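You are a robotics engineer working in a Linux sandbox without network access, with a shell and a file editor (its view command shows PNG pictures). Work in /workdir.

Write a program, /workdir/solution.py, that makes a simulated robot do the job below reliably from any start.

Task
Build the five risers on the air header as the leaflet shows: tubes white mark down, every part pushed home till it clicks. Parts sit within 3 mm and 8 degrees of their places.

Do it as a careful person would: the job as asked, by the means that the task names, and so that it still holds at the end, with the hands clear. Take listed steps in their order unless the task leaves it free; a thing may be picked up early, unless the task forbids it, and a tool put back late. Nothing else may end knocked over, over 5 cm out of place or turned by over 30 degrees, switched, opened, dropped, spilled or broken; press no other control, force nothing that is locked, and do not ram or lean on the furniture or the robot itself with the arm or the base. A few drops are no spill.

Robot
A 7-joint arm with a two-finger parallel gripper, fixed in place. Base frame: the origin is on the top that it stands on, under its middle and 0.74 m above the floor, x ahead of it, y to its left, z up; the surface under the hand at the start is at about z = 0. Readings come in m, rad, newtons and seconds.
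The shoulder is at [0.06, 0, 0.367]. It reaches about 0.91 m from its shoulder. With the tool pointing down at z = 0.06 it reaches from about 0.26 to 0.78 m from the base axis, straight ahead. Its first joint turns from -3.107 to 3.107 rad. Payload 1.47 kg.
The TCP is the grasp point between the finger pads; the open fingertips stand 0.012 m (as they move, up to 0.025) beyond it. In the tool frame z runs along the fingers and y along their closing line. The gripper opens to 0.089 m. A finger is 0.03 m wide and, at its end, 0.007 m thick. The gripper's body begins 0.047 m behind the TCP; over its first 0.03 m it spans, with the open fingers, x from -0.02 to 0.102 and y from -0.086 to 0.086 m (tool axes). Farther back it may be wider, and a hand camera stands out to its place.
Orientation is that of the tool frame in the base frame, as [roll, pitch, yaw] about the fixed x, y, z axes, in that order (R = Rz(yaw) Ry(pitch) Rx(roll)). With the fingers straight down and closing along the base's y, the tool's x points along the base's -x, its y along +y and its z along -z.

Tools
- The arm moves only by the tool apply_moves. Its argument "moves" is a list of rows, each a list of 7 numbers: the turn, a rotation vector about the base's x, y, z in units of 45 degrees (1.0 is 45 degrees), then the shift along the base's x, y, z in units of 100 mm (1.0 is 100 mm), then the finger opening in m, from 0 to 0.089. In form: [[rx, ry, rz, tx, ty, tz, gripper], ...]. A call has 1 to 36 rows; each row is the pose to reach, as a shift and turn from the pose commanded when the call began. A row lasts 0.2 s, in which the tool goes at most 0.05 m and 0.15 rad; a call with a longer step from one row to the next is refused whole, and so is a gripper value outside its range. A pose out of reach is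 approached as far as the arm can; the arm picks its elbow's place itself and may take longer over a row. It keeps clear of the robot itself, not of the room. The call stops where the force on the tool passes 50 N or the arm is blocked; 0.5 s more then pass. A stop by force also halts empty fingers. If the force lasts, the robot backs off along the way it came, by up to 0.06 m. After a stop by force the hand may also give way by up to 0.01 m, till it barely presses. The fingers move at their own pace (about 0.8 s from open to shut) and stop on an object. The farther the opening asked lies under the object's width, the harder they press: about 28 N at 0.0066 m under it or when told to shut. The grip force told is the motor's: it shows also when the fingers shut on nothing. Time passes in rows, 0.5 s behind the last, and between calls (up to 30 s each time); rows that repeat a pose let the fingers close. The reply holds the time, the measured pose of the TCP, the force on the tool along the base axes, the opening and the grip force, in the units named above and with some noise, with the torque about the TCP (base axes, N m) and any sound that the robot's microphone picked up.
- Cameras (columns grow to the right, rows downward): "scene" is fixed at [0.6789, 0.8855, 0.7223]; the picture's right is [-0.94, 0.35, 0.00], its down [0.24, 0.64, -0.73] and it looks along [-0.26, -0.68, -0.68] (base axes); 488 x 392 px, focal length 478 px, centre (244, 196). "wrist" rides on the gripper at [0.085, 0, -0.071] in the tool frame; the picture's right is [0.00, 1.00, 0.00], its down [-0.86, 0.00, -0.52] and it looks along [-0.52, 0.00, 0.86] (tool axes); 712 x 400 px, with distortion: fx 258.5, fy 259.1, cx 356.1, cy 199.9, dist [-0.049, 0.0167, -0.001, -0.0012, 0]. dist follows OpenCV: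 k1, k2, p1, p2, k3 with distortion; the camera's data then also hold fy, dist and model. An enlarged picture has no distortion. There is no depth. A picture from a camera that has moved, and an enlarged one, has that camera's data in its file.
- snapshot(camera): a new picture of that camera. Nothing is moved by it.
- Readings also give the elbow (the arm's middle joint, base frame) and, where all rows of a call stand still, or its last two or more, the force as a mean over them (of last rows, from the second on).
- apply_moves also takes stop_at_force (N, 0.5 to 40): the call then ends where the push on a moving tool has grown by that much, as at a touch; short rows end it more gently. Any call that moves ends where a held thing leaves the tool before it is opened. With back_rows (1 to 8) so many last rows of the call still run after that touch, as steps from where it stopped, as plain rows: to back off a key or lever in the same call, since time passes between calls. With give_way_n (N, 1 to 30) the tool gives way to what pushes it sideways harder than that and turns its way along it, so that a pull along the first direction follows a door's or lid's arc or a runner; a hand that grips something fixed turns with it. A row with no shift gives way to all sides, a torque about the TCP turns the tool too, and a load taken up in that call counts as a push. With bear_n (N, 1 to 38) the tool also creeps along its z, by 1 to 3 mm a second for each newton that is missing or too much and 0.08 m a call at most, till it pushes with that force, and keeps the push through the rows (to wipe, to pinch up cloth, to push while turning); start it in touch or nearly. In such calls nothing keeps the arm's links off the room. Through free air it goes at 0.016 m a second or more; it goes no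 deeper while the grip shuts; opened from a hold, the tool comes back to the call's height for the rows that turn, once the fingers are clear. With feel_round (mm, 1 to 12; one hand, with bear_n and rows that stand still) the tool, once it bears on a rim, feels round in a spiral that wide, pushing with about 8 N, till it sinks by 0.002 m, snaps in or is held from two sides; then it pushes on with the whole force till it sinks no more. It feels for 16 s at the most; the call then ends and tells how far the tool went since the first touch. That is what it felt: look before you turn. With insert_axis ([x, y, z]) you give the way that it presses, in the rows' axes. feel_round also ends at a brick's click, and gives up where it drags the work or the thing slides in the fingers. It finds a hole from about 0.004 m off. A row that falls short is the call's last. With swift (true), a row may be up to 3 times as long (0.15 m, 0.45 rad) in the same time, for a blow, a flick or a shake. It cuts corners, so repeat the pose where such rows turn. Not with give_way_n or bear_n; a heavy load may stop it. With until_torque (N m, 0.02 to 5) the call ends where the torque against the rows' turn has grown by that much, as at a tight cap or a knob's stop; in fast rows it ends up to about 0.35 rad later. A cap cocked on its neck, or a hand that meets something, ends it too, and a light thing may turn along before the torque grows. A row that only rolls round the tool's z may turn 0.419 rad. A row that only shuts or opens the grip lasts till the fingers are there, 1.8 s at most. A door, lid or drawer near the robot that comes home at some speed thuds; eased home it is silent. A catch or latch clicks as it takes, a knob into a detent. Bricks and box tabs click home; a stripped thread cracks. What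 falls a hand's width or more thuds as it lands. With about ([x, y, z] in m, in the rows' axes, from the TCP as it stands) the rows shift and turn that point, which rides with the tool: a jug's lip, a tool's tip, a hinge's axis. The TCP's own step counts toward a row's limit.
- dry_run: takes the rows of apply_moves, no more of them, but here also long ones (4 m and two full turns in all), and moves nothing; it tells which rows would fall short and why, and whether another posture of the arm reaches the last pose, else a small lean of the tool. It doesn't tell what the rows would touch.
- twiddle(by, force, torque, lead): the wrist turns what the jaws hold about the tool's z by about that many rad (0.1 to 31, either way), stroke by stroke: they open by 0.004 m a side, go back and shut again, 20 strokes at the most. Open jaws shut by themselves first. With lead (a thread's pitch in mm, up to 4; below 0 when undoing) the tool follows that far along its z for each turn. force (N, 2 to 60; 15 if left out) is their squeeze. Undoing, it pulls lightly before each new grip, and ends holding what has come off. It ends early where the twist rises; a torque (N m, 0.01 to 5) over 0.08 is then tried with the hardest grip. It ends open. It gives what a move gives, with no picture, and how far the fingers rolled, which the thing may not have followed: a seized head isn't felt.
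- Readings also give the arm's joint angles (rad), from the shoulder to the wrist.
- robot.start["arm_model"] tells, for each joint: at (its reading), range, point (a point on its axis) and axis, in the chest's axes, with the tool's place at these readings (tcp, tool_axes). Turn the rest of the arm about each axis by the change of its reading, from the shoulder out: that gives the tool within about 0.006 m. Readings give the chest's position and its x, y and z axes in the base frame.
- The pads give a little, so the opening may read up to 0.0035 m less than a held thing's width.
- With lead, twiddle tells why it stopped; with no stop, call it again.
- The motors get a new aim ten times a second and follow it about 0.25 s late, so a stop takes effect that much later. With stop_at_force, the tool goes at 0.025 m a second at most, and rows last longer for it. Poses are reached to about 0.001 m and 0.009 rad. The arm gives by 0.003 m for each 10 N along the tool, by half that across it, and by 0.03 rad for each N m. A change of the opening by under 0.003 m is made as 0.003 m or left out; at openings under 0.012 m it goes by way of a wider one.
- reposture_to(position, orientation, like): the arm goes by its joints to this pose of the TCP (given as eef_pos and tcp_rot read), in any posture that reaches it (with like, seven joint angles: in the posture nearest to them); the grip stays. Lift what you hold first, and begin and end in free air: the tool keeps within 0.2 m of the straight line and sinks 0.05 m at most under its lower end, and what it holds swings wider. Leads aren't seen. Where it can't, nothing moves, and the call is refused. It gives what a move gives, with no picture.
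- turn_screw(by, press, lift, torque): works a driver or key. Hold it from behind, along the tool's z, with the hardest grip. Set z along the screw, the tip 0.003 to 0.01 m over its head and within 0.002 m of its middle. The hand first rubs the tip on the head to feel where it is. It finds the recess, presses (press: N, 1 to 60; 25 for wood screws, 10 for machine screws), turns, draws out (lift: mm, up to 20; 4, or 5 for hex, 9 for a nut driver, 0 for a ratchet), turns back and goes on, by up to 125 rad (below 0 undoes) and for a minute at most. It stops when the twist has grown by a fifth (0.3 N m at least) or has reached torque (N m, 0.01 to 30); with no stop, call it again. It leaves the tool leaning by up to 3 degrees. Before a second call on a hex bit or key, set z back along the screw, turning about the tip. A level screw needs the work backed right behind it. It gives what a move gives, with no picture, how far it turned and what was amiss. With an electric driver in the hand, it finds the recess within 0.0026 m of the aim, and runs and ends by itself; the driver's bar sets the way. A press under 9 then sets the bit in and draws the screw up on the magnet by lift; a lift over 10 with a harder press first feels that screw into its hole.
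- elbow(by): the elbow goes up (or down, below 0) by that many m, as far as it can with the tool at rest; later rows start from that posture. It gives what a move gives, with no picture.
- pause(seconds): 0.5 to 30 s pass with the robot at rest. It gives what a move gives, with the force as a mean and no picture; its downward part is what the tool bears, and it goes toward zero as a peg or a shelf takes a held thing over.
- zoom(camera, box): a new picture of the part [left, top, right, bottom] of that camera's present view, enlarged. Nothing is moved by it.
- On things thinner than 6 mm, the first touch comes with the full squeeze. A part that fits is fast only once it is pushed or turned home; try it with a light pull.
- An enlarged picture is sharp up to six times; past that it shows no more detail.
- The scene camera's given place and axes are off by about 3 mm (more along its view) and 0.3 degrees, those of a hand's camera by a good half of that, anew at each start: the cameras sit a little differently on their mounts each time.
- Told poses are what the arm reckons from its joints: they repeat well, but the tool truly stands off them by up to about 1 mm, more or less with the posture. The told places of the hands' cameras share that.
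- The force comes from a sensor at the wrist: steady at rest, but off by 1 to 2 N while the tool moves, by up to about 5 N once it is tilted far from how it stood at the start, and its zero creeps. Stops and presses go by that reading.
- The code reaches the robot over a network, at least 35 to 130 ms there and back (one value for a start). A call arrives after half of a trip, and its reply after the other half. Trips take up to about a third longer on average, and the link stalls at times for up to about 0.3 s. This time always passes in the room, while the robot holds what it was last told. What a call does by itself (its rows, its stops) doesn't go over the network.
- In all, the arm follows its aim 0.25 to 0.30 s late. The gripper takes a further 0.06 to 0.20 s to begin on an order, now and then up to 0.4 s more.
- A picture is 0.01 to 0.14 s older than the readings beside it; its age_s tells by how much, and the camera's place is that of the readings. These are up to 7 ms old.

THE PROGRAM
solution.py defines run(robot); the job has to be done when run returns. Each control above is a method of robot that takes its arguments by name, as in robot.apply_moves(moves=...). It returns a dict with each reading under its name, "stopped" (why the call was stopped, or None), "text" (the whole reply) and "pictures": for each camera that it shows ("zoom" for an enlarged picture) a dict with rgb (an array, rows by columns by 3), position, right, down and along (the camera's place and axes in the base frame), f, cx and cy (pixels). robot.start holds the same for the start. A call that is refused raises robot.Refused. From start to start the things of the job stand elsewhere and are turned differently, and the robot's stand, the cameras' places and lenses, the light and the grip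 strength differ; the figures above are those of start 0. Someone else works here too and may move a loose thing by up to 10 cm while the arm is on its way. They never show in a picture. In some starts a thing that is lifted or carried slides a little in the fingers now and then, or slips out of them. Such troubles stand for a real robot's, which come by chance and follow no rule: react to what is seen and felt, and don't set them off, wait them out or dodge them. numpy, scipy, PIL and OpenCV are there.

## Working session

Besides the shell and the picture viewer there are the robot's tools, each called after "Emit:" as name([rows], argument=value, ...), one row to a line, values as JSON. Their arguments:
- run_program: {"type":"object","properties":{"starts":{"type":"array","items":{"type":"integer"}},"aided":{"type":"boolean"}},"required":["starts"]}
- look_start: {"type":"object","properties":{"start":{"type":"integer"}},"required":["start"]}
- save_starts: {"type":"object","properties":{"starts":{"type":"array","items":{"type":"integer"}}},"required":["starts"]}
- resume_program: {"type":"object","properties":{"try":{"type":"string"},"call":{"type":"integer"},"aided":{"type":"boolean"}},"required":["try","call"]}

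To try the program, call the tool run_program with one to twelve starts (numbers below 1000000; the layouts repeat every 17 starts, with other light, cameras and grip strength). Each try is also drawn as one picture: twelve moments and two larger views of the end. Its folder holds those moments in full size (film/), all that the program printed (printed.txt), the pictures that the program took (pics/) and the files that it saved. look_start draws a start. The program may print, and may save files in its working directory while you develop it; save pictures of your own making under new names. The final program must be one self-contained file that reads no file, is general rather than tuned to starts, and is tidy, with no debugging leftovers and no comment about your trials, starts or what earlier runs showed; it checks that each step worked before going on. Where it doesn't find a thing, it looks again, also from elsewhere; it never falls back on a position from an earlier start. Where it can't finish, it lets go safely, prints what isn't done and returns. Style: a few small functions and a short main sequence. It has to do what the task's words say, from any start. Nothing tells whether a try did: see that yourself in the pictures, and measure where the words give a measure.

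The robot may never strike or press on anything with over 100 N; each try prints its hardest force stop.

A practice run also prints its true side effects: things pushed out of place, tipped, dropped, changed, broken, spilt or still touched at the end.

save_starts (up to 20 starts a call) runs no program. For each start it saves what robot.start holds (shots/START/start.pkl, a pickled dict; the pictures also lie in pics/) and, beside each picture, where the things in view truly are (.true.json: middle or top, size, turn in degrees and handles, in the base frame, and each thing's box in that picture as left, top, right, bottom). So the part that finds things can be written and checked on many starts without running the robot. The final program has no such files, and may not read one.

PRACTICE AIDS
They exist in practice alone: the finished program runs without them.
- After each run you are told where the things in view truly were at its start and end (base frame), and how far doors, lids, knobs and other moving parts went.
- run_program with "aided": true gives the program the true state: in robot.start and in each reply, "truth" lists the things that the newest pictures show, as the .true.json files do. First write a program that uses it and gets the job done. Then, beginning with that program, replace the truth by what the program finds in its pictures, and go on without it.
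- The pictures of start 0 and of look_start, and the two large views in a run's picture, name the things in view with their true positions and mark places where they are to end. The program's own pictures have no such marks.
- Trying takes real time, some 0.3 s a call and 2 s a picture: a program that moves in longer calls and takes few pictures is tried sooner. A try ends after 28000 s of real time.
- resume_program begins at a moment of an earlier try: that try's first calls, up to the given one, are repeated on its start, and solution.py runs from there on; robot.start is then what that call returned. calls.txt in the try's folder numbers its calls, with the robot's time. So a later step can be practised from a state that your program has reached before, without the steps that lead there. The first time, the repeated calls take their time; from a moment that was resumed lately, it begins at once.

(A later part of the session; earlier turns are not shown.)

```bash
cd /workdir && wc -l src/*.py && cat src/58_find.py
```

```text
  161 src/10_geo.py
  234 src/20_arm.py
  118 src/30_things.py
  124 src/40_robot.py
  110 src/50_view.py
  135 src/55_fit.py
  187 src/58_find.py
  161 src/60_plan.py
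  207 src/65_shop.py
  302 src/70_job.py
 1739 total
# ---------------------------------------------------------------- finding loose parts

TELLING = np.array([0, 2.5, 2.5, 2.5, 1.3, 1, 1, 1, 1, 0])
GAINS = TELLING[:, None] * (2 * MATCHES - 1) * (np.arange(8) != UNSEEN)


def evidence(views, kind, poses, fineness):
    """For each pose, the weighted area (mm2) in which the views agree with the part's body, and the most that could."""
    rods, radius = kind.body, kind.radius
    lengthwise, crosswise = (np.linspace(-1, 1, 2 * int(n * fineness) + 1)[1::2] for n in (24, radius / 0.0016))
    agreed, possible = np.zeros((2, len(poses)))
    for view in views:
        eyes = apply(inv(poses), view.eye[None])
        sight = unit(kind.middle[:3, 3] - eyes)
        side = unit(np.cross(sight, Z) + 1e-6 * X)
        extent = kind.length / 2 * np.hypot(sight[..., :1], sight[..., 1:2]) + radius * np.abs(sight[..., 2:])
        aims = (kind.middle[:3, 3] + np.repeat(lengthwise, len(crosswise))[:, None] * extent * np.cross(side, sight)
                + np.tile(crosswise, len(lengthwise))[:, None] * radius * side)
        colours = cast(rods, (eyes + 0 * aims).reshape(-1, 3), unit(aims - eyes).reshape(-1, 3))[1].reshape(len(poses), -1)
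        labels = view.label_at(view.project(apply(poses, aims)), view.unexplained)
        area = 4e6 * radius * extent.ravel()
        agreed += area * GAINS[colours, labels].mean(1)
        possible += area * (TELLING[colours] * (labels != UNSEEN)).mean(1)
    return agreed, possible


def polish(views, kind, pose, rounds):
    """Shifts and turns a guess on its level at random, and keeps what agrees best with the views."""
    play = (0.003, 0.003, 0, 0, 0, 0.12 if kind.length > 0.03 else 0.3)
    for spread in 0.6 ** np.arange(rounds):
        tried = displaced(kind, pose, np.r_[np.zeros((1, 6)), spread * RANDOM.normal(size=(29, 6)) * play], np.eye(3))
        pose = tried[evidence(views, kind, tried, 0.8)[0].argmax()]
    return pose


def propped(views, kind, pose, floor):
    """The same search at any height over the floor and at any slant, for a part that leans on something."""
    for spread in 0.7 ** np.arange(8):
        steps = spread * RANDOM.normal(size=(120, 6)) * (0.005, 0.005, 0.01, 0.4, 0.4, 0.2)
        tried = displaced(kind, pose, np.r_[np.zeros((1, 6)), steps], np.eye(3))
        tried[:, 2, 3] += np.maximum(0, floor - apply(tried, hull_points(kind.body).reshape(-1, 3))[..., 2].min(1))
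        pose = tried[evidence(views, kind, tried, 0.8)[0].argmax()]
    return pose


def with_handle(views, kind, pose, others=NOTHING):
    """The pose rolled about the part's axis to where its handle is seen."""
    if not len(kind.handle):
        return pose
    rolled, others = pose @ turn(Z, circle(72)), join(others, moved(pose, kind.body))
    found, expected = np.transpose([support(views, moved(option, kind.handle), others) for option in rolled])
    return rolled[np.argmax(found - 0.15 * expected + np.cos(circle(72)))]


def by_mark(views, kind, pose, doubt=0.0):
    """The pose, or the same end for end if the white mark shows better that way, by more than doubt."""
    if kind.mark is None:
        return pose
    outward = np.c_[np.cos(circle(90)), np.sin(circle(90)), np.zeros(90)]
    heights = np.add.outer(MM * np.array([-0.5, 0, 0.5]), (kind.mark, kind.length - kind.mark))
    points = apply(pose, outward * kind.radius + heights.reshape(6, 1, 1) * Z)
    balance, total = 0, 1e-9
    for view in views:
        pixels, facing = view.project(points), (unit(view.eye - points) * (outward @ pose[:3, :3].T)).sum(-1)
        shown = ((facing > 0.45) & (view.label_at(pixels, view.unexplained) != UNSEEN)).all(0)
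        weights = shown * view.focal / np.linalg.norm(view.eye - pose[:3, 3])
        rgb = cv2.remap(view.smooth, pixels.astype(np.float32), None, cv2.INTER_LINEAR)
        whiteness = (rgb.min(-1) / (rgb.max(-1) + 20)) ** 3
        balance, total = balance + (whiteness[1::2] - whiteness[::2]).mean(0) @ weights, total + weights.sum()
    return pose @ kind.end_for_end if balance / total > doubt else pose


def blobs(view, colour, level):
    """Pixels in the middle of unexplained patches of a colour; long patches give several."""
    count, regions, stats, middles = cv2.connectedComponentsWithStats((view.unexplained == colour).astype(np.uint8))
    for i in 1 + np.flatnonzero(stats[1:, 4] > 12):
        per_mm = MM * view.focal / ((view.on_level(middles[i], level) - view.eye) @ view.pose[:3, 2])
        area, size = stats[i, 4] / per_mm ** 2, stats[i, 2:4].max() / per_mm
        if {PALE: 400, GOLD: 40}.get(colour, 8) < area < 2500:
            yield middles[i]
            if colour != PALE and size > 26:
                pixels = np.argwhere(regions == i)[:, ::-1] - middles[i]
                longest = np.linalg.svd(pixels, full_matrices=False)[2][0]
                spread = (pixels @ longest).std() * longest
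                yield from (middles[i] + spread, middles[i] - spread)


def levels(point, bench):
    """The heights of the surfaces on which a thing near a point may rest."""
    spot = apply(inv(bench), point[None]) * (1, 1, 0)
    if distances(WORKTOP, spot)[0, 0] > 0 or distances(ROOM, spot + 0.01 * Z).min() < 0:
        return []
    inside = (BOARDS['half'] - np.abs(spot - BOARDS['pose'][:, :3, 3]))[:, :2].min(1)
    return bench[2, 3] + np.r_[[0] * bool(inside.max() < 0.03), 2 * BOARDS['half'][inside > -0.03, 2]]


def guesses(view, kinds, pixel, colour, level):
    """The few resting parts that best explain a patch of a colour at a pixel."""
    options = []
    for kind, height in [(kind, height) for kind in kinds for c, height in kind.beacons if c == colour]:
        for poses in kind.resting(circle(20)):
            beacons = (poses @ shift(height * MM * Z))[:, :3, 3]
            poses = shift(view.on_level(pixel, level + beacons[:, 2:]) - beacons) @ poses
            agreed = evidence([view], kind, poses, 0.7)[0]
            options.append((agreed.max(), Part(kind, poses[agreed.argmax()])))
    return [part for agreed, part in sorted(options, key=lambda option: -option[0])[:3] if agreed > -100]


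def candidates(views, kinds, bench, fallen):
    """Rough poses of parts that would explain the coloured patches in the views; parts that have fallen may be propped up."""
    parts = []
    for view, colour in itertools.product(views, sorted({colour for kind in kinds for colour, _ in kind.beacons})):
        for guess in [guess for pixel in blobs(view, colour, bench[2, 3] + 0.015)
                      for level in levels(view.on_level(pixel, bench[2, 3] + 0.02), bench)
                      for guess in guesses(view, kinds, pixel, colour, level)]:
            near = [other for other in views if other.shows(guess.middle)]
            if not any(guess.is_like(part, 0.004) for part in parts):
                guess.pose = polish(near, guess.kind, guess.pose, 1)
                if fallen and agreement([view], guess)[1] > 0.2:
                    parts.append(Part(guess.kind, propped(near, guess.kind, guess.pose, bench[2, 3]), 'propped'))
                if agreement(near, guess)[1] > -0.1:
                    guess.pose = polish(near, guess.kind, guess.pose, 3)
                    parts.append(guess)
    return parts


def agreement(views, part):
    """How much speaks for a part being where it is thought to be: an area per view, and a share up to 1."""
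    views = [view for view in views if view.shows(part.middle)]
    agreed, possible = evidence(views, part.kind, part.pose[None], 1.5)
    return agreed[0], agreed[0] / (possible[0] + 60)


def settled(kind, pose, bench):
    """The pose, put level on the table or a board if it nearly is."""
    tilt, middle, reach = np.arccos(np.clip(pose[2, 2], -1, 1)), shift((pose @ kind.middle)[:3, 3]), 0.003
    for steady in (0, kind.lean, np.pi):
        if abs(tilt - steady) < 0.08:
            pose, reach = middle @ turn(unit(np.cross(Z, pose[:3, 2])), steady - tilt) @ inv(middle) @ pose, 0.007
    lowest = apply(pose, hull_points(kind.body))[..., 2].min()
    rise = min([level - lowest for level in levels(middle[:3, 3], bench)], key=abs, default=0)
    return shift(rise * Z) @ pose if abs(rise) < reach else pose


def refined(views, part, bench):
    """A candidate fitted to its edges, and the share of its outline that is found; valves are laid out with their x axis up."""
    kind = part.kind
    tip = 0.2 if kind.length > 0.02 or part.state == 'propped' else 0.005
    play = (0.005, 0.005, 0.005, tip, tip, 0.2)
    pose = with_handle(views, kind, fit(views, kind, part.pose, play)[0])
    pose = settled(kind, by_mark(views, kind, fit(views, kind, pose, play)[0]), bench)
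    pose = fit(views, kind, pose, (0.005, 0.005, 0.0001, 0.002, 0.002, 0.1))[0]
    fitted = Part(kind, pose @ kind.end_for_end if len(kind.handle) and pose[2, 0] < 0 else pose)
    found, expected = support(views, fitted.rods, NOTHING)
    return fitted, (found - 1.5) / (expected + 1e-6) - 0.04 * (part.state == 'propped')


def best_rival(views, parts, bench):
    """Of the first candidate and a few that claim the same spot in other poses, the one whose outline fits best."""
    rivals = []
    for part in parts:
        if (len(rivals) < 5 and part.kind is parts[0].kind and part.distance(parts[0]) < 0.012
                and not any(part.is_like(rival, 0.003) and part.state == rival.state for rival in rivals)):
            rivals.append(part)
    return max((refined(views, rival, bench) for rival in rivals), key=lambda option: option[1] + agreement(views, option[0])[1])


def detect(views, wanted, bench, fallen):
    """Finds as many of the wanted kinds as the views show: the clearest first, and small ones, which look like bits of others, last."""
    wanted, found = list(wanted), []
    parts = candidates(views, list(dict.fromkeys(wanted)), bench, fallen)
    while parts:
        rated = [(*agreement(views, part), part) for part in parts if part.kind in wanted]
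        rated.sort(key=lambda rating: (rating[2].kind.length < 0.03, -rating[0] * rating[1]))
        parts = [part for area, share, part in rated if share > 0.2 and area > 150]
        if parts:
            near = [view for view in views if view.shows(parts[0].middle)]
            part, outline = best_rival(near, parts, bench)
            parts = [other for other in parts[1:] if not other.is_like(parts[0], 0.003)]
            if agreement(near, part)[1] > 0.35 and outline > 0.1:
                found.append(part)
                wanted.remove(part.kind)
                for view in near:
                    view.explain(part.rods, 0.0012)
    return found
```

```bash
cd /workdir && cat src/10_geo.py src/30_things.py src/55_fit.py
```

```text
"""Builds the five risers of the leaflet on the air header.

The bench is found in the scene picture and measured with the wrist camera. Each part is then looked at,
picked, checked in the hand, set on its riser and pressed until it clicks. Poses are 4 x 4 matrices in the
base frame; a part's own frame has its origin at the end that goes down and its z along its axis.
"""
import collections
import contextlib
import functools
import itertools
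import warnings

import cv2
import numpy as np
from scipy.spatial.transform import Rotation

warnings.filterwarnings('ignore', 'Gimbal lock')
MM = 0.001
X, Y, Z = np.eye(3)
RANDOM = np.random.default_rng(0)


class Setback(Exception):
    """A step did not work; it may work after a new look."""


# ---------------------------------------------------------------- poses and solids

def unit(v):
    return v / (np.linalg.norm(v, axis=-1, keepdims=True) + 1e-12)


def shift(v):
    v = np.asarray(v, float)
    pose = np.tile(np.eye(4), v.shape[:-1] + (1, 1))
    pose[..., :3, 3] = v
    return pose


def turn(axis, angle):
    k = np.zeros((4, 4))
    k[:3, :3] = np.cross(np.eye(3), axis)
    angle = np.asarray(angle, float)[..., None, None]
    return np.eye(4) + np.sin(angle) * k + (1 - np.cos(angle)) * (k @ k)


def frame(origin, rotation):
    pose = shift(origin)
    pose[..., :3, :3] = rotation
    return pose


def twist(v):
    """The pose for a shift v[:3] and a rotation vector v[3:]."""
    return frame(v[..., :3], Rotation.from_rotvec(v[..., 3:]).as_matrix())


def between(a, b):
    """Shift and rotation vector, in base axes, that take pose a to pose b."""
    rotation = b[..., :3, :3] @ np.swapaxes(a[..., :3, :3], -1, -2)
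    return np.concatenate([b[..., :3, 3] - a[..., :3, 3], Rotation.from_matrix(rotation).as_rotvec()], -1)


def is_near(a, b, length, angle):
    step = between(a, b)
    return np.linalg.norm(step[:3]) < length and np.linalg.norm(step[3:]) < angle


def apply(pose, points):
    return points @ np.swapaxes(pose[..., :3, :3], -1, -2) + pose[..., None, :3, 3]


def circle(count):
    return np.arange(count) * 2 * np.pi / count


inv = np.linalg.inv
OTHER, BLUE, RED, GREEN, GOLD, DARK, PALE, UNSEEN = range(8)
STEEL, BORE, BRASS = 7, 8, 9
SOLID = np.dtype([('pose', float, (4, 4)), ('half', float, 3), ('round', bool), ('colour', int)])
NOTHING = np.zeros(0, SOLID)


def box(x0, x1, y0, y1, z0, z1):
    """A box from its bounds in mm."""
    low, high = MM * np.array([(x0, y0, z0), (x1, y1, z1)])
    return np.array([(shift((low + high) / 2), (high - low) / 2, False, OTHER)], SOLID)


def rod(z0, z1, radius, colour=OTHER, x=0, y=0):
    """A cylinder along z, in mm."""
    middle, half = MM * np.array([(x, y, (z0 + z1) / 2), (radius, radius, (z1 - z0) / 2)])
    return np.array([(shift(middle), half, True, colour)], SOLID)


def join(*solids):
    return np.concatenate(solids)


def moved(pose, solids):
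    solids = solids.copy()
    solids['pose'] = pose @ solids['pose']
    return solids


def local(solids, points, weight=1):
    """The x, y and z of n points (directions, with weight 0) in each of m solids' frames, as m x n arrays."""
    back = inv(solids['pose']).astype(np.float32)
    points = points.astype(np.float32).T
    return [back[:, i, :3] @ points + weight * back[:, i, 3:] for i in range(3)]


def distances(solids, points):
    """Signed distances from each solid (rows) to each point (columns)."""
    x, y, z = local(solids, points)
    half, is_round = solids['half'].astype(np.float32), solids['round'][:, None]
    a = np.where(is_round, np.sqrt(x * x + y * y), np.abs(x)) - half[:, 0:1]
    b = np.where(is_round, a * 0 - 1, np.abs(y) - half[:, 1:2])
    c = np.abs(z) - half[:, 2:3]
    outside = np.sqrt(sum(np.maximum(d, 0) ** 2 for d in (a, b, c)))
    return outside + np.minimum(np.maximum(np.maximum(a, b), c), 0)


def clearance(solids, poses, balls, horizon=0.03):
    """For each pose, the least gap between the solids and the balls (x, y, z, radius) that ride with it."""
    middle = balls[:, :3].mean(0, keepdims=True)
    reach = (np.linalg.norm(balls[:, :3] - middle, axis=1) + balls[:, 3]).max()
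    flat = poses.reshape(-1, 4, 4)
    gaps = np.full(len(flat), horizon)
    for i in range(0, len(flat), 100):
        near = distances(solids, apply(flat[i:i + 100], middle)[:, 0]) < reach + horizon
        which = i + np.flatnonzero(near.any(0))
        if len(which):
            gap = distances(solids[near.any(1)], apply(flat[which], balls[:, :3]).reshape(-1, 3)).min(0)
            gaps[which] = np.minimum(horizon, (gap.reshape(len(which), -1) - balls[:, 3]).min(1))
    return gaps.reshape(poses.shape[:-2])


def cast(rods, eyes, rays):
    """Range to, and colour of, the first cylinder that each ray meets."""
    (x, y, z), (u, v, w) = local(rods, eyes), local(rods, rays, 0)
    radius, half = rods['half'].astype(np.float32).T[::2, :, None]
    flat = u * u + v * v + 1e-12
    middle = -(x * u + y * v) / flat
    room = (radius ** 2 - (x + middle * u) ** 2 - (y + middle * v) ** 2) / flat
    width, w = np.sqrt(np.maximum(room, 0)), np.where(np.abs(w) < 1e-6, np.float32(1e-6), w)
    enter = np.maximum(middle - width, -z / w - half / np.abs(w))
    leave = np.minimum(middle + width, -z / w + half / np.abs(w))
    enter[(room < 0) | (enter > leave)] = np.inf
    depth = enter.min(0)
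    return depth, np.where(np.isfinite(depth), rods['colour'][enter.argmin(0)], OTHER)


def hull_points(solids):
    """Points round both ends of each solid."""
    ring = np.c_[np.cos(circle(16)), np.sin(circle(16))]
    square = ring / np.abs(ring).max(1, keepdims=True)
    ends = [np.r_[np.c_[shape, -np.ones(16)], np.c_[shape, np.ones(16)]] for shape in (square, ring)]
    return apply(solids['pose'], np.array(ends)[solids['round'].astype(int)] * solids['half'][:, None])


# ---------------------------------------------------------------- the workplace and the parts

def collar(length=None):
    """The blue push-in end of a fitting: its lower one, or the upper one of a fitting of that length."""
    end = join(rod(0.6, 2.4, 10.25, BLUE), rod(0, 3, 9.65, BLUE), rod(-0.02, 1, 6.3, BORE), rod(3, 5, 9.3, STEEL))
    return end if length is None else moved(shift(length * MM * Z) @ turn(X, np.pi), end)


def tube(length):
    return join(rod(0.8, 16, 6.35, BLUE), rod(16, 18, 6.35, PALE), rod(18, length - 0.8, 6.35, BLUE),
                rod(0, length, 5.6, BLUE), rod(-0.02, length + 0.02, 4.2, BORE))


def sideways(height, *rods):
    """Rods that stand out to the front of a fitting."""
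    return moved(shift(height * MM * Z) @ turn(X, np.pi / 2), join(*rods))


class Kind:
    """A kind of part, in mm.

    grips are the round stretches (from, to, width) that the fingers may hold, sink is how far the part overlaps
    the one below, lean the tilt of its axis when it lies, mark the height of a white mark that tells its ends
    apart, and beacons the colours and heights by which it is first noticed.
    """

    def __init__(self, name, length, body, grips, handle=NOTHING, sink=16, lean=90, mark=None, beacons=((BLUE, 1.5),)):
        self.name, self.body, self.grips, self.handle, self.beacons = name, body, MM * np.array(grips), handle, beacons
        self.length, self.sink, self.lean, self.mark = length * MM, sink * MM, np.radians(lean), mark and mark * MM
        self.radius = body['half'][:, 0].max()
        self.rods, self.hull = join(body, handle), join(rod(0, length, self.radius / MM), handle)
        self.middle = shift(self.length / 2 * Z)
        self.end_for_end = self.middle @ turn(Y, np.pi) @ inv(self.middle)

    def resting(self, headings):
        """Poses on the level z = 0, in three groups: lying at these headings, upright and upside down."""
        groups = turn(Z, headings) @ turn(Y, -self.lean), turn(Y, [0]), turn(Y, [np.pi])
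        return [shift(-apply(poses[0], hull_points(self.body))[..., 2].min() * Z) @ poses for poses in groups]


class Part:
    """A part is racked, resting, held, seated on its riser, or fast; misses counts how often it would not go in."""

    def __init__(self, kind, pose, state='resting'):
        self.kind, self.pose, self.state, self.misses = kind, pose, state, 0

    @property
    def rods(self):
        return moved(self.pose, self.kind.rods)

    @property
    def middle(self):
        return (self.pose @ self.kind.middle)[:3, 3]

    def distance(self, other):
        return np.linalg.norm(self.middle - other.middle)

    def is_like(self, other, within):
        return self.kind is other.kind and self.distance(other) < within and self.pose[:3, 2] @ other.pose[:3, 2] > 0.95

    def skin(self, pose):
        """Balls of no size all over the part, in the frame of a pose."""
        hull = hull_points(moved(inv(pose) @ self.pose, self.kind.hull))
        points = np.linspace(hull[:, :16:2], hull[:, 16::2], 4).reshape(-1, 3)
        return np.c_[points, np.zeros(len(points))]


KINDS = {kind.name: kind for kind in (
    Kind('short tube', 52, tube(52), [(0, 52, 12.7)], mark=17, beacons=((BLUE, 10), (BLUE, 26))),
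    Kind('long tube', 78, tube(78), [(0, 78, 12.7)], mark=17, beacons=((BLUE, 10), (BLUE, 39))),
    Kind('green valve', 50, join(collar(), rod(5, 19, 10.4, STEEL), rod(19, 31, 10.4, GREEN), rod(31, 45, 10.4, STEEL),
                                 collar(50)), [(1, 49, 20.8)], mark=23),
    Kind('red valve', 56, join(collar(), rod(5, 51, 10.4, DARK), collar(56)), [(1, 55, 20.8)],
         join(sideways(28, rod(5, 13, 7.5, DARK), rod(13, 15, 7, RED)), rod(14, 42, 3.2, RED, y=-17.7),
              rod(14, 42, 3.2, RED, y=-19.7))),
    Kind('white valve', 50, join(collar(), rod(5, 45, 10.4, PALE), collar(50)), [(1, 49, 20.8)],
         sideways(25, rod(5, 14, 5, BRASS), rod(16.3, 22.7, 6.9, BRASS))),
    Kind('coupler', 60, join(collar(), rod(5, 21.5, 10.4, STEEL), rod(21.5, 35, 8.8, STEEL), rod(35, 57, 9.7, STEEL),
                             rod(57, 60, 9.2, RED), rod(59, 60.02, 6, BORE)), [(35, 57, 19.4), (1, 21.5, 20.8)],
         beacons=((BLUE, 1.5), (RED, 58.5))),
    Kind('end cap', 26, join(collar(), rod(5, 26, 10.4, DARK)), [(1, 26, 20.8)]),
    Kind('silencer', 52, join(collar(), rod(5, 21, 10.4, DARK), rod(21, 31, 9.1, GOLD), rod(31, 41, 8.4, GOLD),
                              rod(41, 50, 7.7, GOLD), rod(50, 52, 6.4, GOLD)), [(1, 21, 20.8)], lean=95),
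    Kind('gauge', 44, join(collar(), rod(5, 26, 10.4, STEEL), rod(26, 44, 21, DARK), rod(43, 44.02, 19, PALE)),
         [(26, 44, 42), (1, 26, 20.8)], lean=67, beacons=((BLUE, 1.5), (PALE, 44))),
    Kind('dust plug', 19, join(rod(0, 1, 4.5, GOLD), rod(1, 8, 5.45, GOLD), rod(8, 18, 8.75, GOLD), rod(18, 19, 7.8, GOLD)),
         [(8, 19, 17.5)], sink=8, beacons=((GOLD, 12),)))}
RISERS = [('short tube', 'green valve', 'short tube', 'gauge'),
          ('long tube', 'red valve', 'short tube', 'coupler', 'dust plug'),
          ('long tube', 'end cap'),
          ('long tube', 'red valve', 'short tube', 'coupler', 'dust plug'),
          ('short tube', 'white valve', 'short tube', 'silencer')]

PORTS = [shift((x, 0, 0.052)) for x in (-0.14, -0.07, 0, 0.07, 0.14)]
RACK = [(kind, shift((x, y, 0.005))) for kind, y in (('short tube', -0.03), ('short tube', 0.015), ('long tube', 0.06))
        for x in (-0.2215, -0.2615, -0.3015)]
SEATED, NEARLY_HOME = shift(0.0015 * Z), shift(0.003 * Z)
PORT = Kind('port', 5, collar(5), [])
RACK_TOP = join(*[moved(slot, rod(-5, 11, 20)) for _, slot in RACK])
PORT_COLLARS = join(*[moved(port, collar(0)) for port in PORTS])
HEADER = join(box(-165, 165, -15, 15, 0, 32), box(-196, 174, -9, 9, 7, 25), box(100, 120, -40, 40, 0, 12),
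              box(-120, -100, -40, 40, 0, 12),
              *[moved(port, join(rod(-20, -3, 12.5), rod(-3, 0, 10.3))) for port in PORTS])
BOARDS = join(box(-322, -200, -50, 80, 0, 16), box(195, 384, -43, 97, 0, 10))
PEGS = join(*[rod(10, 20.5, 11 if x < 300 and y < 0 else 6, x=x, y=y)
              for x in (208.5, 262.5, 316.5, 370.5) for y in (-27.5, 27.5, 82.5) if (x, y) != (262.5, 27.5)])
TABLE = box(-1500, 1500, -1500, 1500, -200, 0)
CLUTTER = box(-1500, 1500, -1500, 1500, -200, 25)
VANTAGES = [(0, -0.05), (0, 0.12), (0.33, 0.14), (0.33, -0.12), (0.16, 0),
            (-0.25, -0.1), (-0.3, 0.15), (0.15, -0.2), (0.25, 0.3), (0.5, -0.1), (0.5, 0.2), (-0.5, 0)]
WORKTOP = box(-600, 800, -320, 500, -100, 100)
ROOM = join(box(440, 630, -50, 105, 0, 25), box(560, 940, 220, 420, 0, 350), box(800, 950, -60, 80, 0, 150),
            box(-190, 1500, 420, 600, 280, 360), box(-1500, 1500, 510, 700, 0, 2000), box(-1200, -950, -1500, 1500, 0, 2000),
            box(-700, -450, -650, -380, 0, 120))
CARD = turn(X, -np.pi / 6)
LEAFLET = join(moved(CARD, box(-218, 218, -6, 10, 0, 314)), box(-218, 218, 0, 200, 0, 4), box(-218, 218, 150, 205, 0, 265))


# ---------------------------------------------------------------- fitting models to edges

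# How well a surface of a colour (rows) goes with a pixel's class (columns).
#                    OTHER BLUE RED GREEN GOLD DARK PALE UNSEEN
MATCHES = np.array([[1.0, 0.2, 0.3, 0.3, 0.3, 0.8, 0.7, 0],      # OTHER
                    [0.0, 1.0, 0.0, 0.0, 0.0, 0.1, 0.1, 0],      # BLUE
                    [0.1, 0.0, 1.0, 0.0, 0.0, 0.1, 0.0, 0],      # RED
                    [0.0, 0.0, 0.0, 1.0, 0.0, 0.1, 0.4, 0],      # GREEN
                    [0.3, 0.0, 0.0, 0.0, 1.0, 0.1, 0.4, 0],      # GOLD
                    [0.1, 0.1, 0.4, 0.0, 0.0, 1.0, 0.3, 0],      # DARK
                    [0.3, 0.0, 0.0, 0.0, 0.3, 0.1, 1.0, 0],      # PALE
                    [0.45, 0.1, 0.0, 0.0, 0.2, 0.35, 1.0, 0],    # STEEL
                    [0.1, 0.8, 0.6, 0.0, 0.0, 1.0, 0.3, 0],      # BORE
                    [0.7, 0.0, 0.0, 0.0, 1.0, 0.4, 0.4, 0]])     # BRASS


def contours(rods, eye):
    """Points on the cylinders' rims and flanks, the direction of the contour there, and a weight."""
    radius, half = rods['half'][:, :1], rods['half'][:, 2:]
    x, y, _ = local(rods, eye[None])
    aside = np.arccos(np.minimum(1, radius / (np.hypot(x, y) + 1e-9)))
    flanks = np.repeat(np.arctan2(y, x) + aside * (1, -1), 8, axis=1)
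    angles = np.c_[np.tile(circle(32), (len(rods), 2)), flanks]
    heights = half * np.r_[np.repeat((-1, 1), 32), np.tile(np.linspace(-0.8, 0.8, 8), 2)]
    on_rim = np.arange(80) < 64
    points = np.stack([radius * np.cos(angles), radius * np.sin(angles), heights], -1)
    along = np.stack([-np.sin(angles) * on_rim, np.cos(angles) * on_rim, 0 * angles + ~on_rim], -1)
    weights = np.minimum(1, np.where(on_rim, radius * 100, half * 150))
    points, ahead = apply(rods['pose'], points), apply(rods['pose'], points + 1e-4 * along)
    return points.reshape(-1, 3), ahead.reshape(-1, 3), weights.ravel()


def edges(view, rods, span, others=NOTHING):
    """Looks for the edges of the rods, which stand among others, within span.

    Returns points, the ways across, how far off each edge lies, its weight, and how clearly it shows.
    """
    points, ahead, weights = contours(rods, view.eye)
    pixels, depth = view.project(points), (points - view.eye) @ view.pose[:3, 2]
    across = unit(view.project(ahead) - pixels)[:, ::-1] * (1, -1)
    scale = view.focal / max(0.03, np.median(depth))
    (near_a, side_a), (near_b, side_b) = (cast(join(rods, others), view.eye[None], view.rays(pixels + way * scale * across))
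                                          for way in (-0.00025, 0.00025))
    shown = ((side_a != side_b) & (np.maximum(side_a, side_b) != BORE)
             & (np.minimum(near_a, near_b) > np.linalg.norm(points - view.eye, axis=1) - 0.0025)
             & (view.label_at(pixels, view.unexplained) != UNSEEN) & (depth > 0.03))
    points, weights, pixels, depth, across, side_a, side_b = (
        values[shown] for values in (points, weights, pixels, depth, across, side_a, side_b))
    if not len(points):
        return points, points, weights, weights, weights
    gap, limit = int(np.clip(0.0007 * scale, 2, 5)), int(span * scale) + 2
    steps = np.arange(-limit - gap, limit + gap + 1)
    lines = (pixels[:, None] + steps[:, None] * across[:, None]).astype(np.float32)
    profile = cv2.remap(view.smooth, lines, None, cv2.INTER_LINEAR, borderMode=cv2.BORDER_REPLICATE)
    slope = np.linalg.norm(np.gradient(profile, axis=1), axis=-1)
    before, here, after = (slope[:, gap + i:len(steps) - gap + i] for i in (-1, 0, 1))
    labels = view.label_at(lines)
    label_a, label_b = labels[:, :-2 * gap], labels[:, 2 * gap:]
    alike = (label_a == label_b) & (np.maximum(side_a, side_b) != BRASS)[:, None]
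    merit = (np.sqrt(np.minimum(1, here / 20)) * (here >= before) * (here > after) * np.where(alike, 0.25, 1)
             * MATCHES[side_a[:, None], label_a] * MATCHES[side_b[:, None], label_b] * (1 - 0.4 * np.abs(steps[gap:-gap]) / limit))
    best = np.arange(len(points)), merit.argmax(1)
    fine = 0.5 * (after[best] - before[best]) / np.maximum(2 * here[best] - before[best] - after[best], 1e-3)
    offsets = (best[1] - limit + fine.clip(-0.5, 0.5)) * depth / view.focal
    ways = np.c_[across, -(across * (pixels - view.centre)).sum(1) / view.focal] @ view.pose[:3, :3].T
    trust = merit[best] ** 2 / (1 + (offsets / max(0.3 * span, 0.4 / scale)) ** 2)
    return points, ways, offsets, weights * min(1, scale / 4000), trust


def all_edges(views, rods, span, others):
    return [np.concatenate(column) for column in zip(*[edges(view, rods, span, others) for view in views])]


def support(views, rods, others):
    """How much of the rods' outline is found in the views, and how much should be."""
    *_, weights, trust = all_edges(views, rods, 0.0012, others)
    return weights @ np.sqrt(trust), weights.sum()


def levers(points, ways, pose):
    """How the edges shift with a twist of a pose, in its own axes."""
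    return np.c_[ways @ pose[:3, :3], np.cross(points - pose[:3, 3], ways) @ pose[:3, :3]]


def solve(rows, offsets, weights, drift, leeway):
    """A weighted least-squares step; leeway says how far each unknown may stray from its first guess."""
    hold = (0.0004 / np.asarray(leeway)) ** 2
    return np.linalg.solve(rows.T * weights @ rows + np.diag(hold), rows.T @ (weights * offsets) - hold * drift)


def displaced(kind, pose, step, axes):
    """The pose after a shift and a turn about the part's middle, both given on the axes."""
    middle = frame((pose @ kind.middle)[:3, 3], axes)
    return middle @ twist(step) @ inv(middle) @ pose


def fit(views, kind, pose, play, axes=np.eye(3), others=NOTHING, drift=np.zeros(6)):
    """The pose at which a part's edges lie on those in the views, and its drift from the pose given.

    play says how far the part may shift and turn on the axes; the search begins at the drift given.
    """
    for span in (4, 4, 3, 2, 1.5, 1, 0.7):
        tried = displaced(kind, pose, drift, axes)
        points, ways, offsets, weights, trust = all_edges(views, moved(tried, kind.rods), span * MM, others)
        rows = levers(points, ways, frame((tried @ kind.middle)[:3, 3], axes))
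        drift = drift + solve(rows, offsets, weights * trust, drift, play)
    return displaced(kind, pose, drift, axes), drift


def best_fit(views, kind, pose, play, axes, others):
    """The best of several fits that begin at different places, and the share of its outline that is found."""
    wide = 3 * np.diag(play)[np.array(play) > np.repeat((0.001, 0.03), 3)]
    options = []
    for first in np.r_[np.zeros((1, 6)), wide, -wide]:
        fitted, drift = fit(views, kind, pose, play, axes, others, first)
        found, expected = support(views, moved(fitted, kind.rods), others)
        options.append((fitted, (found + 1) / (expected + 4), np.linalg.norm(drift / play)))
    return max(options, key=lambda option: option[1] - 0.02 * option[2])[:2]


def calibrate(shots, bench, camera):
    """The bench's pose and the camera's place on the tool, from pairs of a tool pose and a view of the ports."""
    drift, leeway = np.zeros(12), (0.02, 0.02, 0.0004, 1e-5, 1e-5, 0.05, 0.0012, 0.0012, 0.002, 0.003, 0.003, 0.003)
    for span in (5, 5, 4, 3, 2, 1.5, 1, 1):
        found = []
        for tool, view in shots:
            view.pose = tool @ camera
            points, ways, offsets, weights, trust = edges(view, moved(bench, PORT_COLLARS), span * MM)
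            found.append((np.c_[levers(points, ways, bench), -levers(points, ways, view.pose)], offsets, weights * trust))
        rows, offsets, weights = (np.concatenate(column) for column in zip(*found))
        step = solve(rows, offsets, weights / 12, drift, leeway)
        bench, camera, drift = bench @ twist(step[:6]), camera @ twist(step[6:]), drift + step
    return bench, camera, weights.sum()
```

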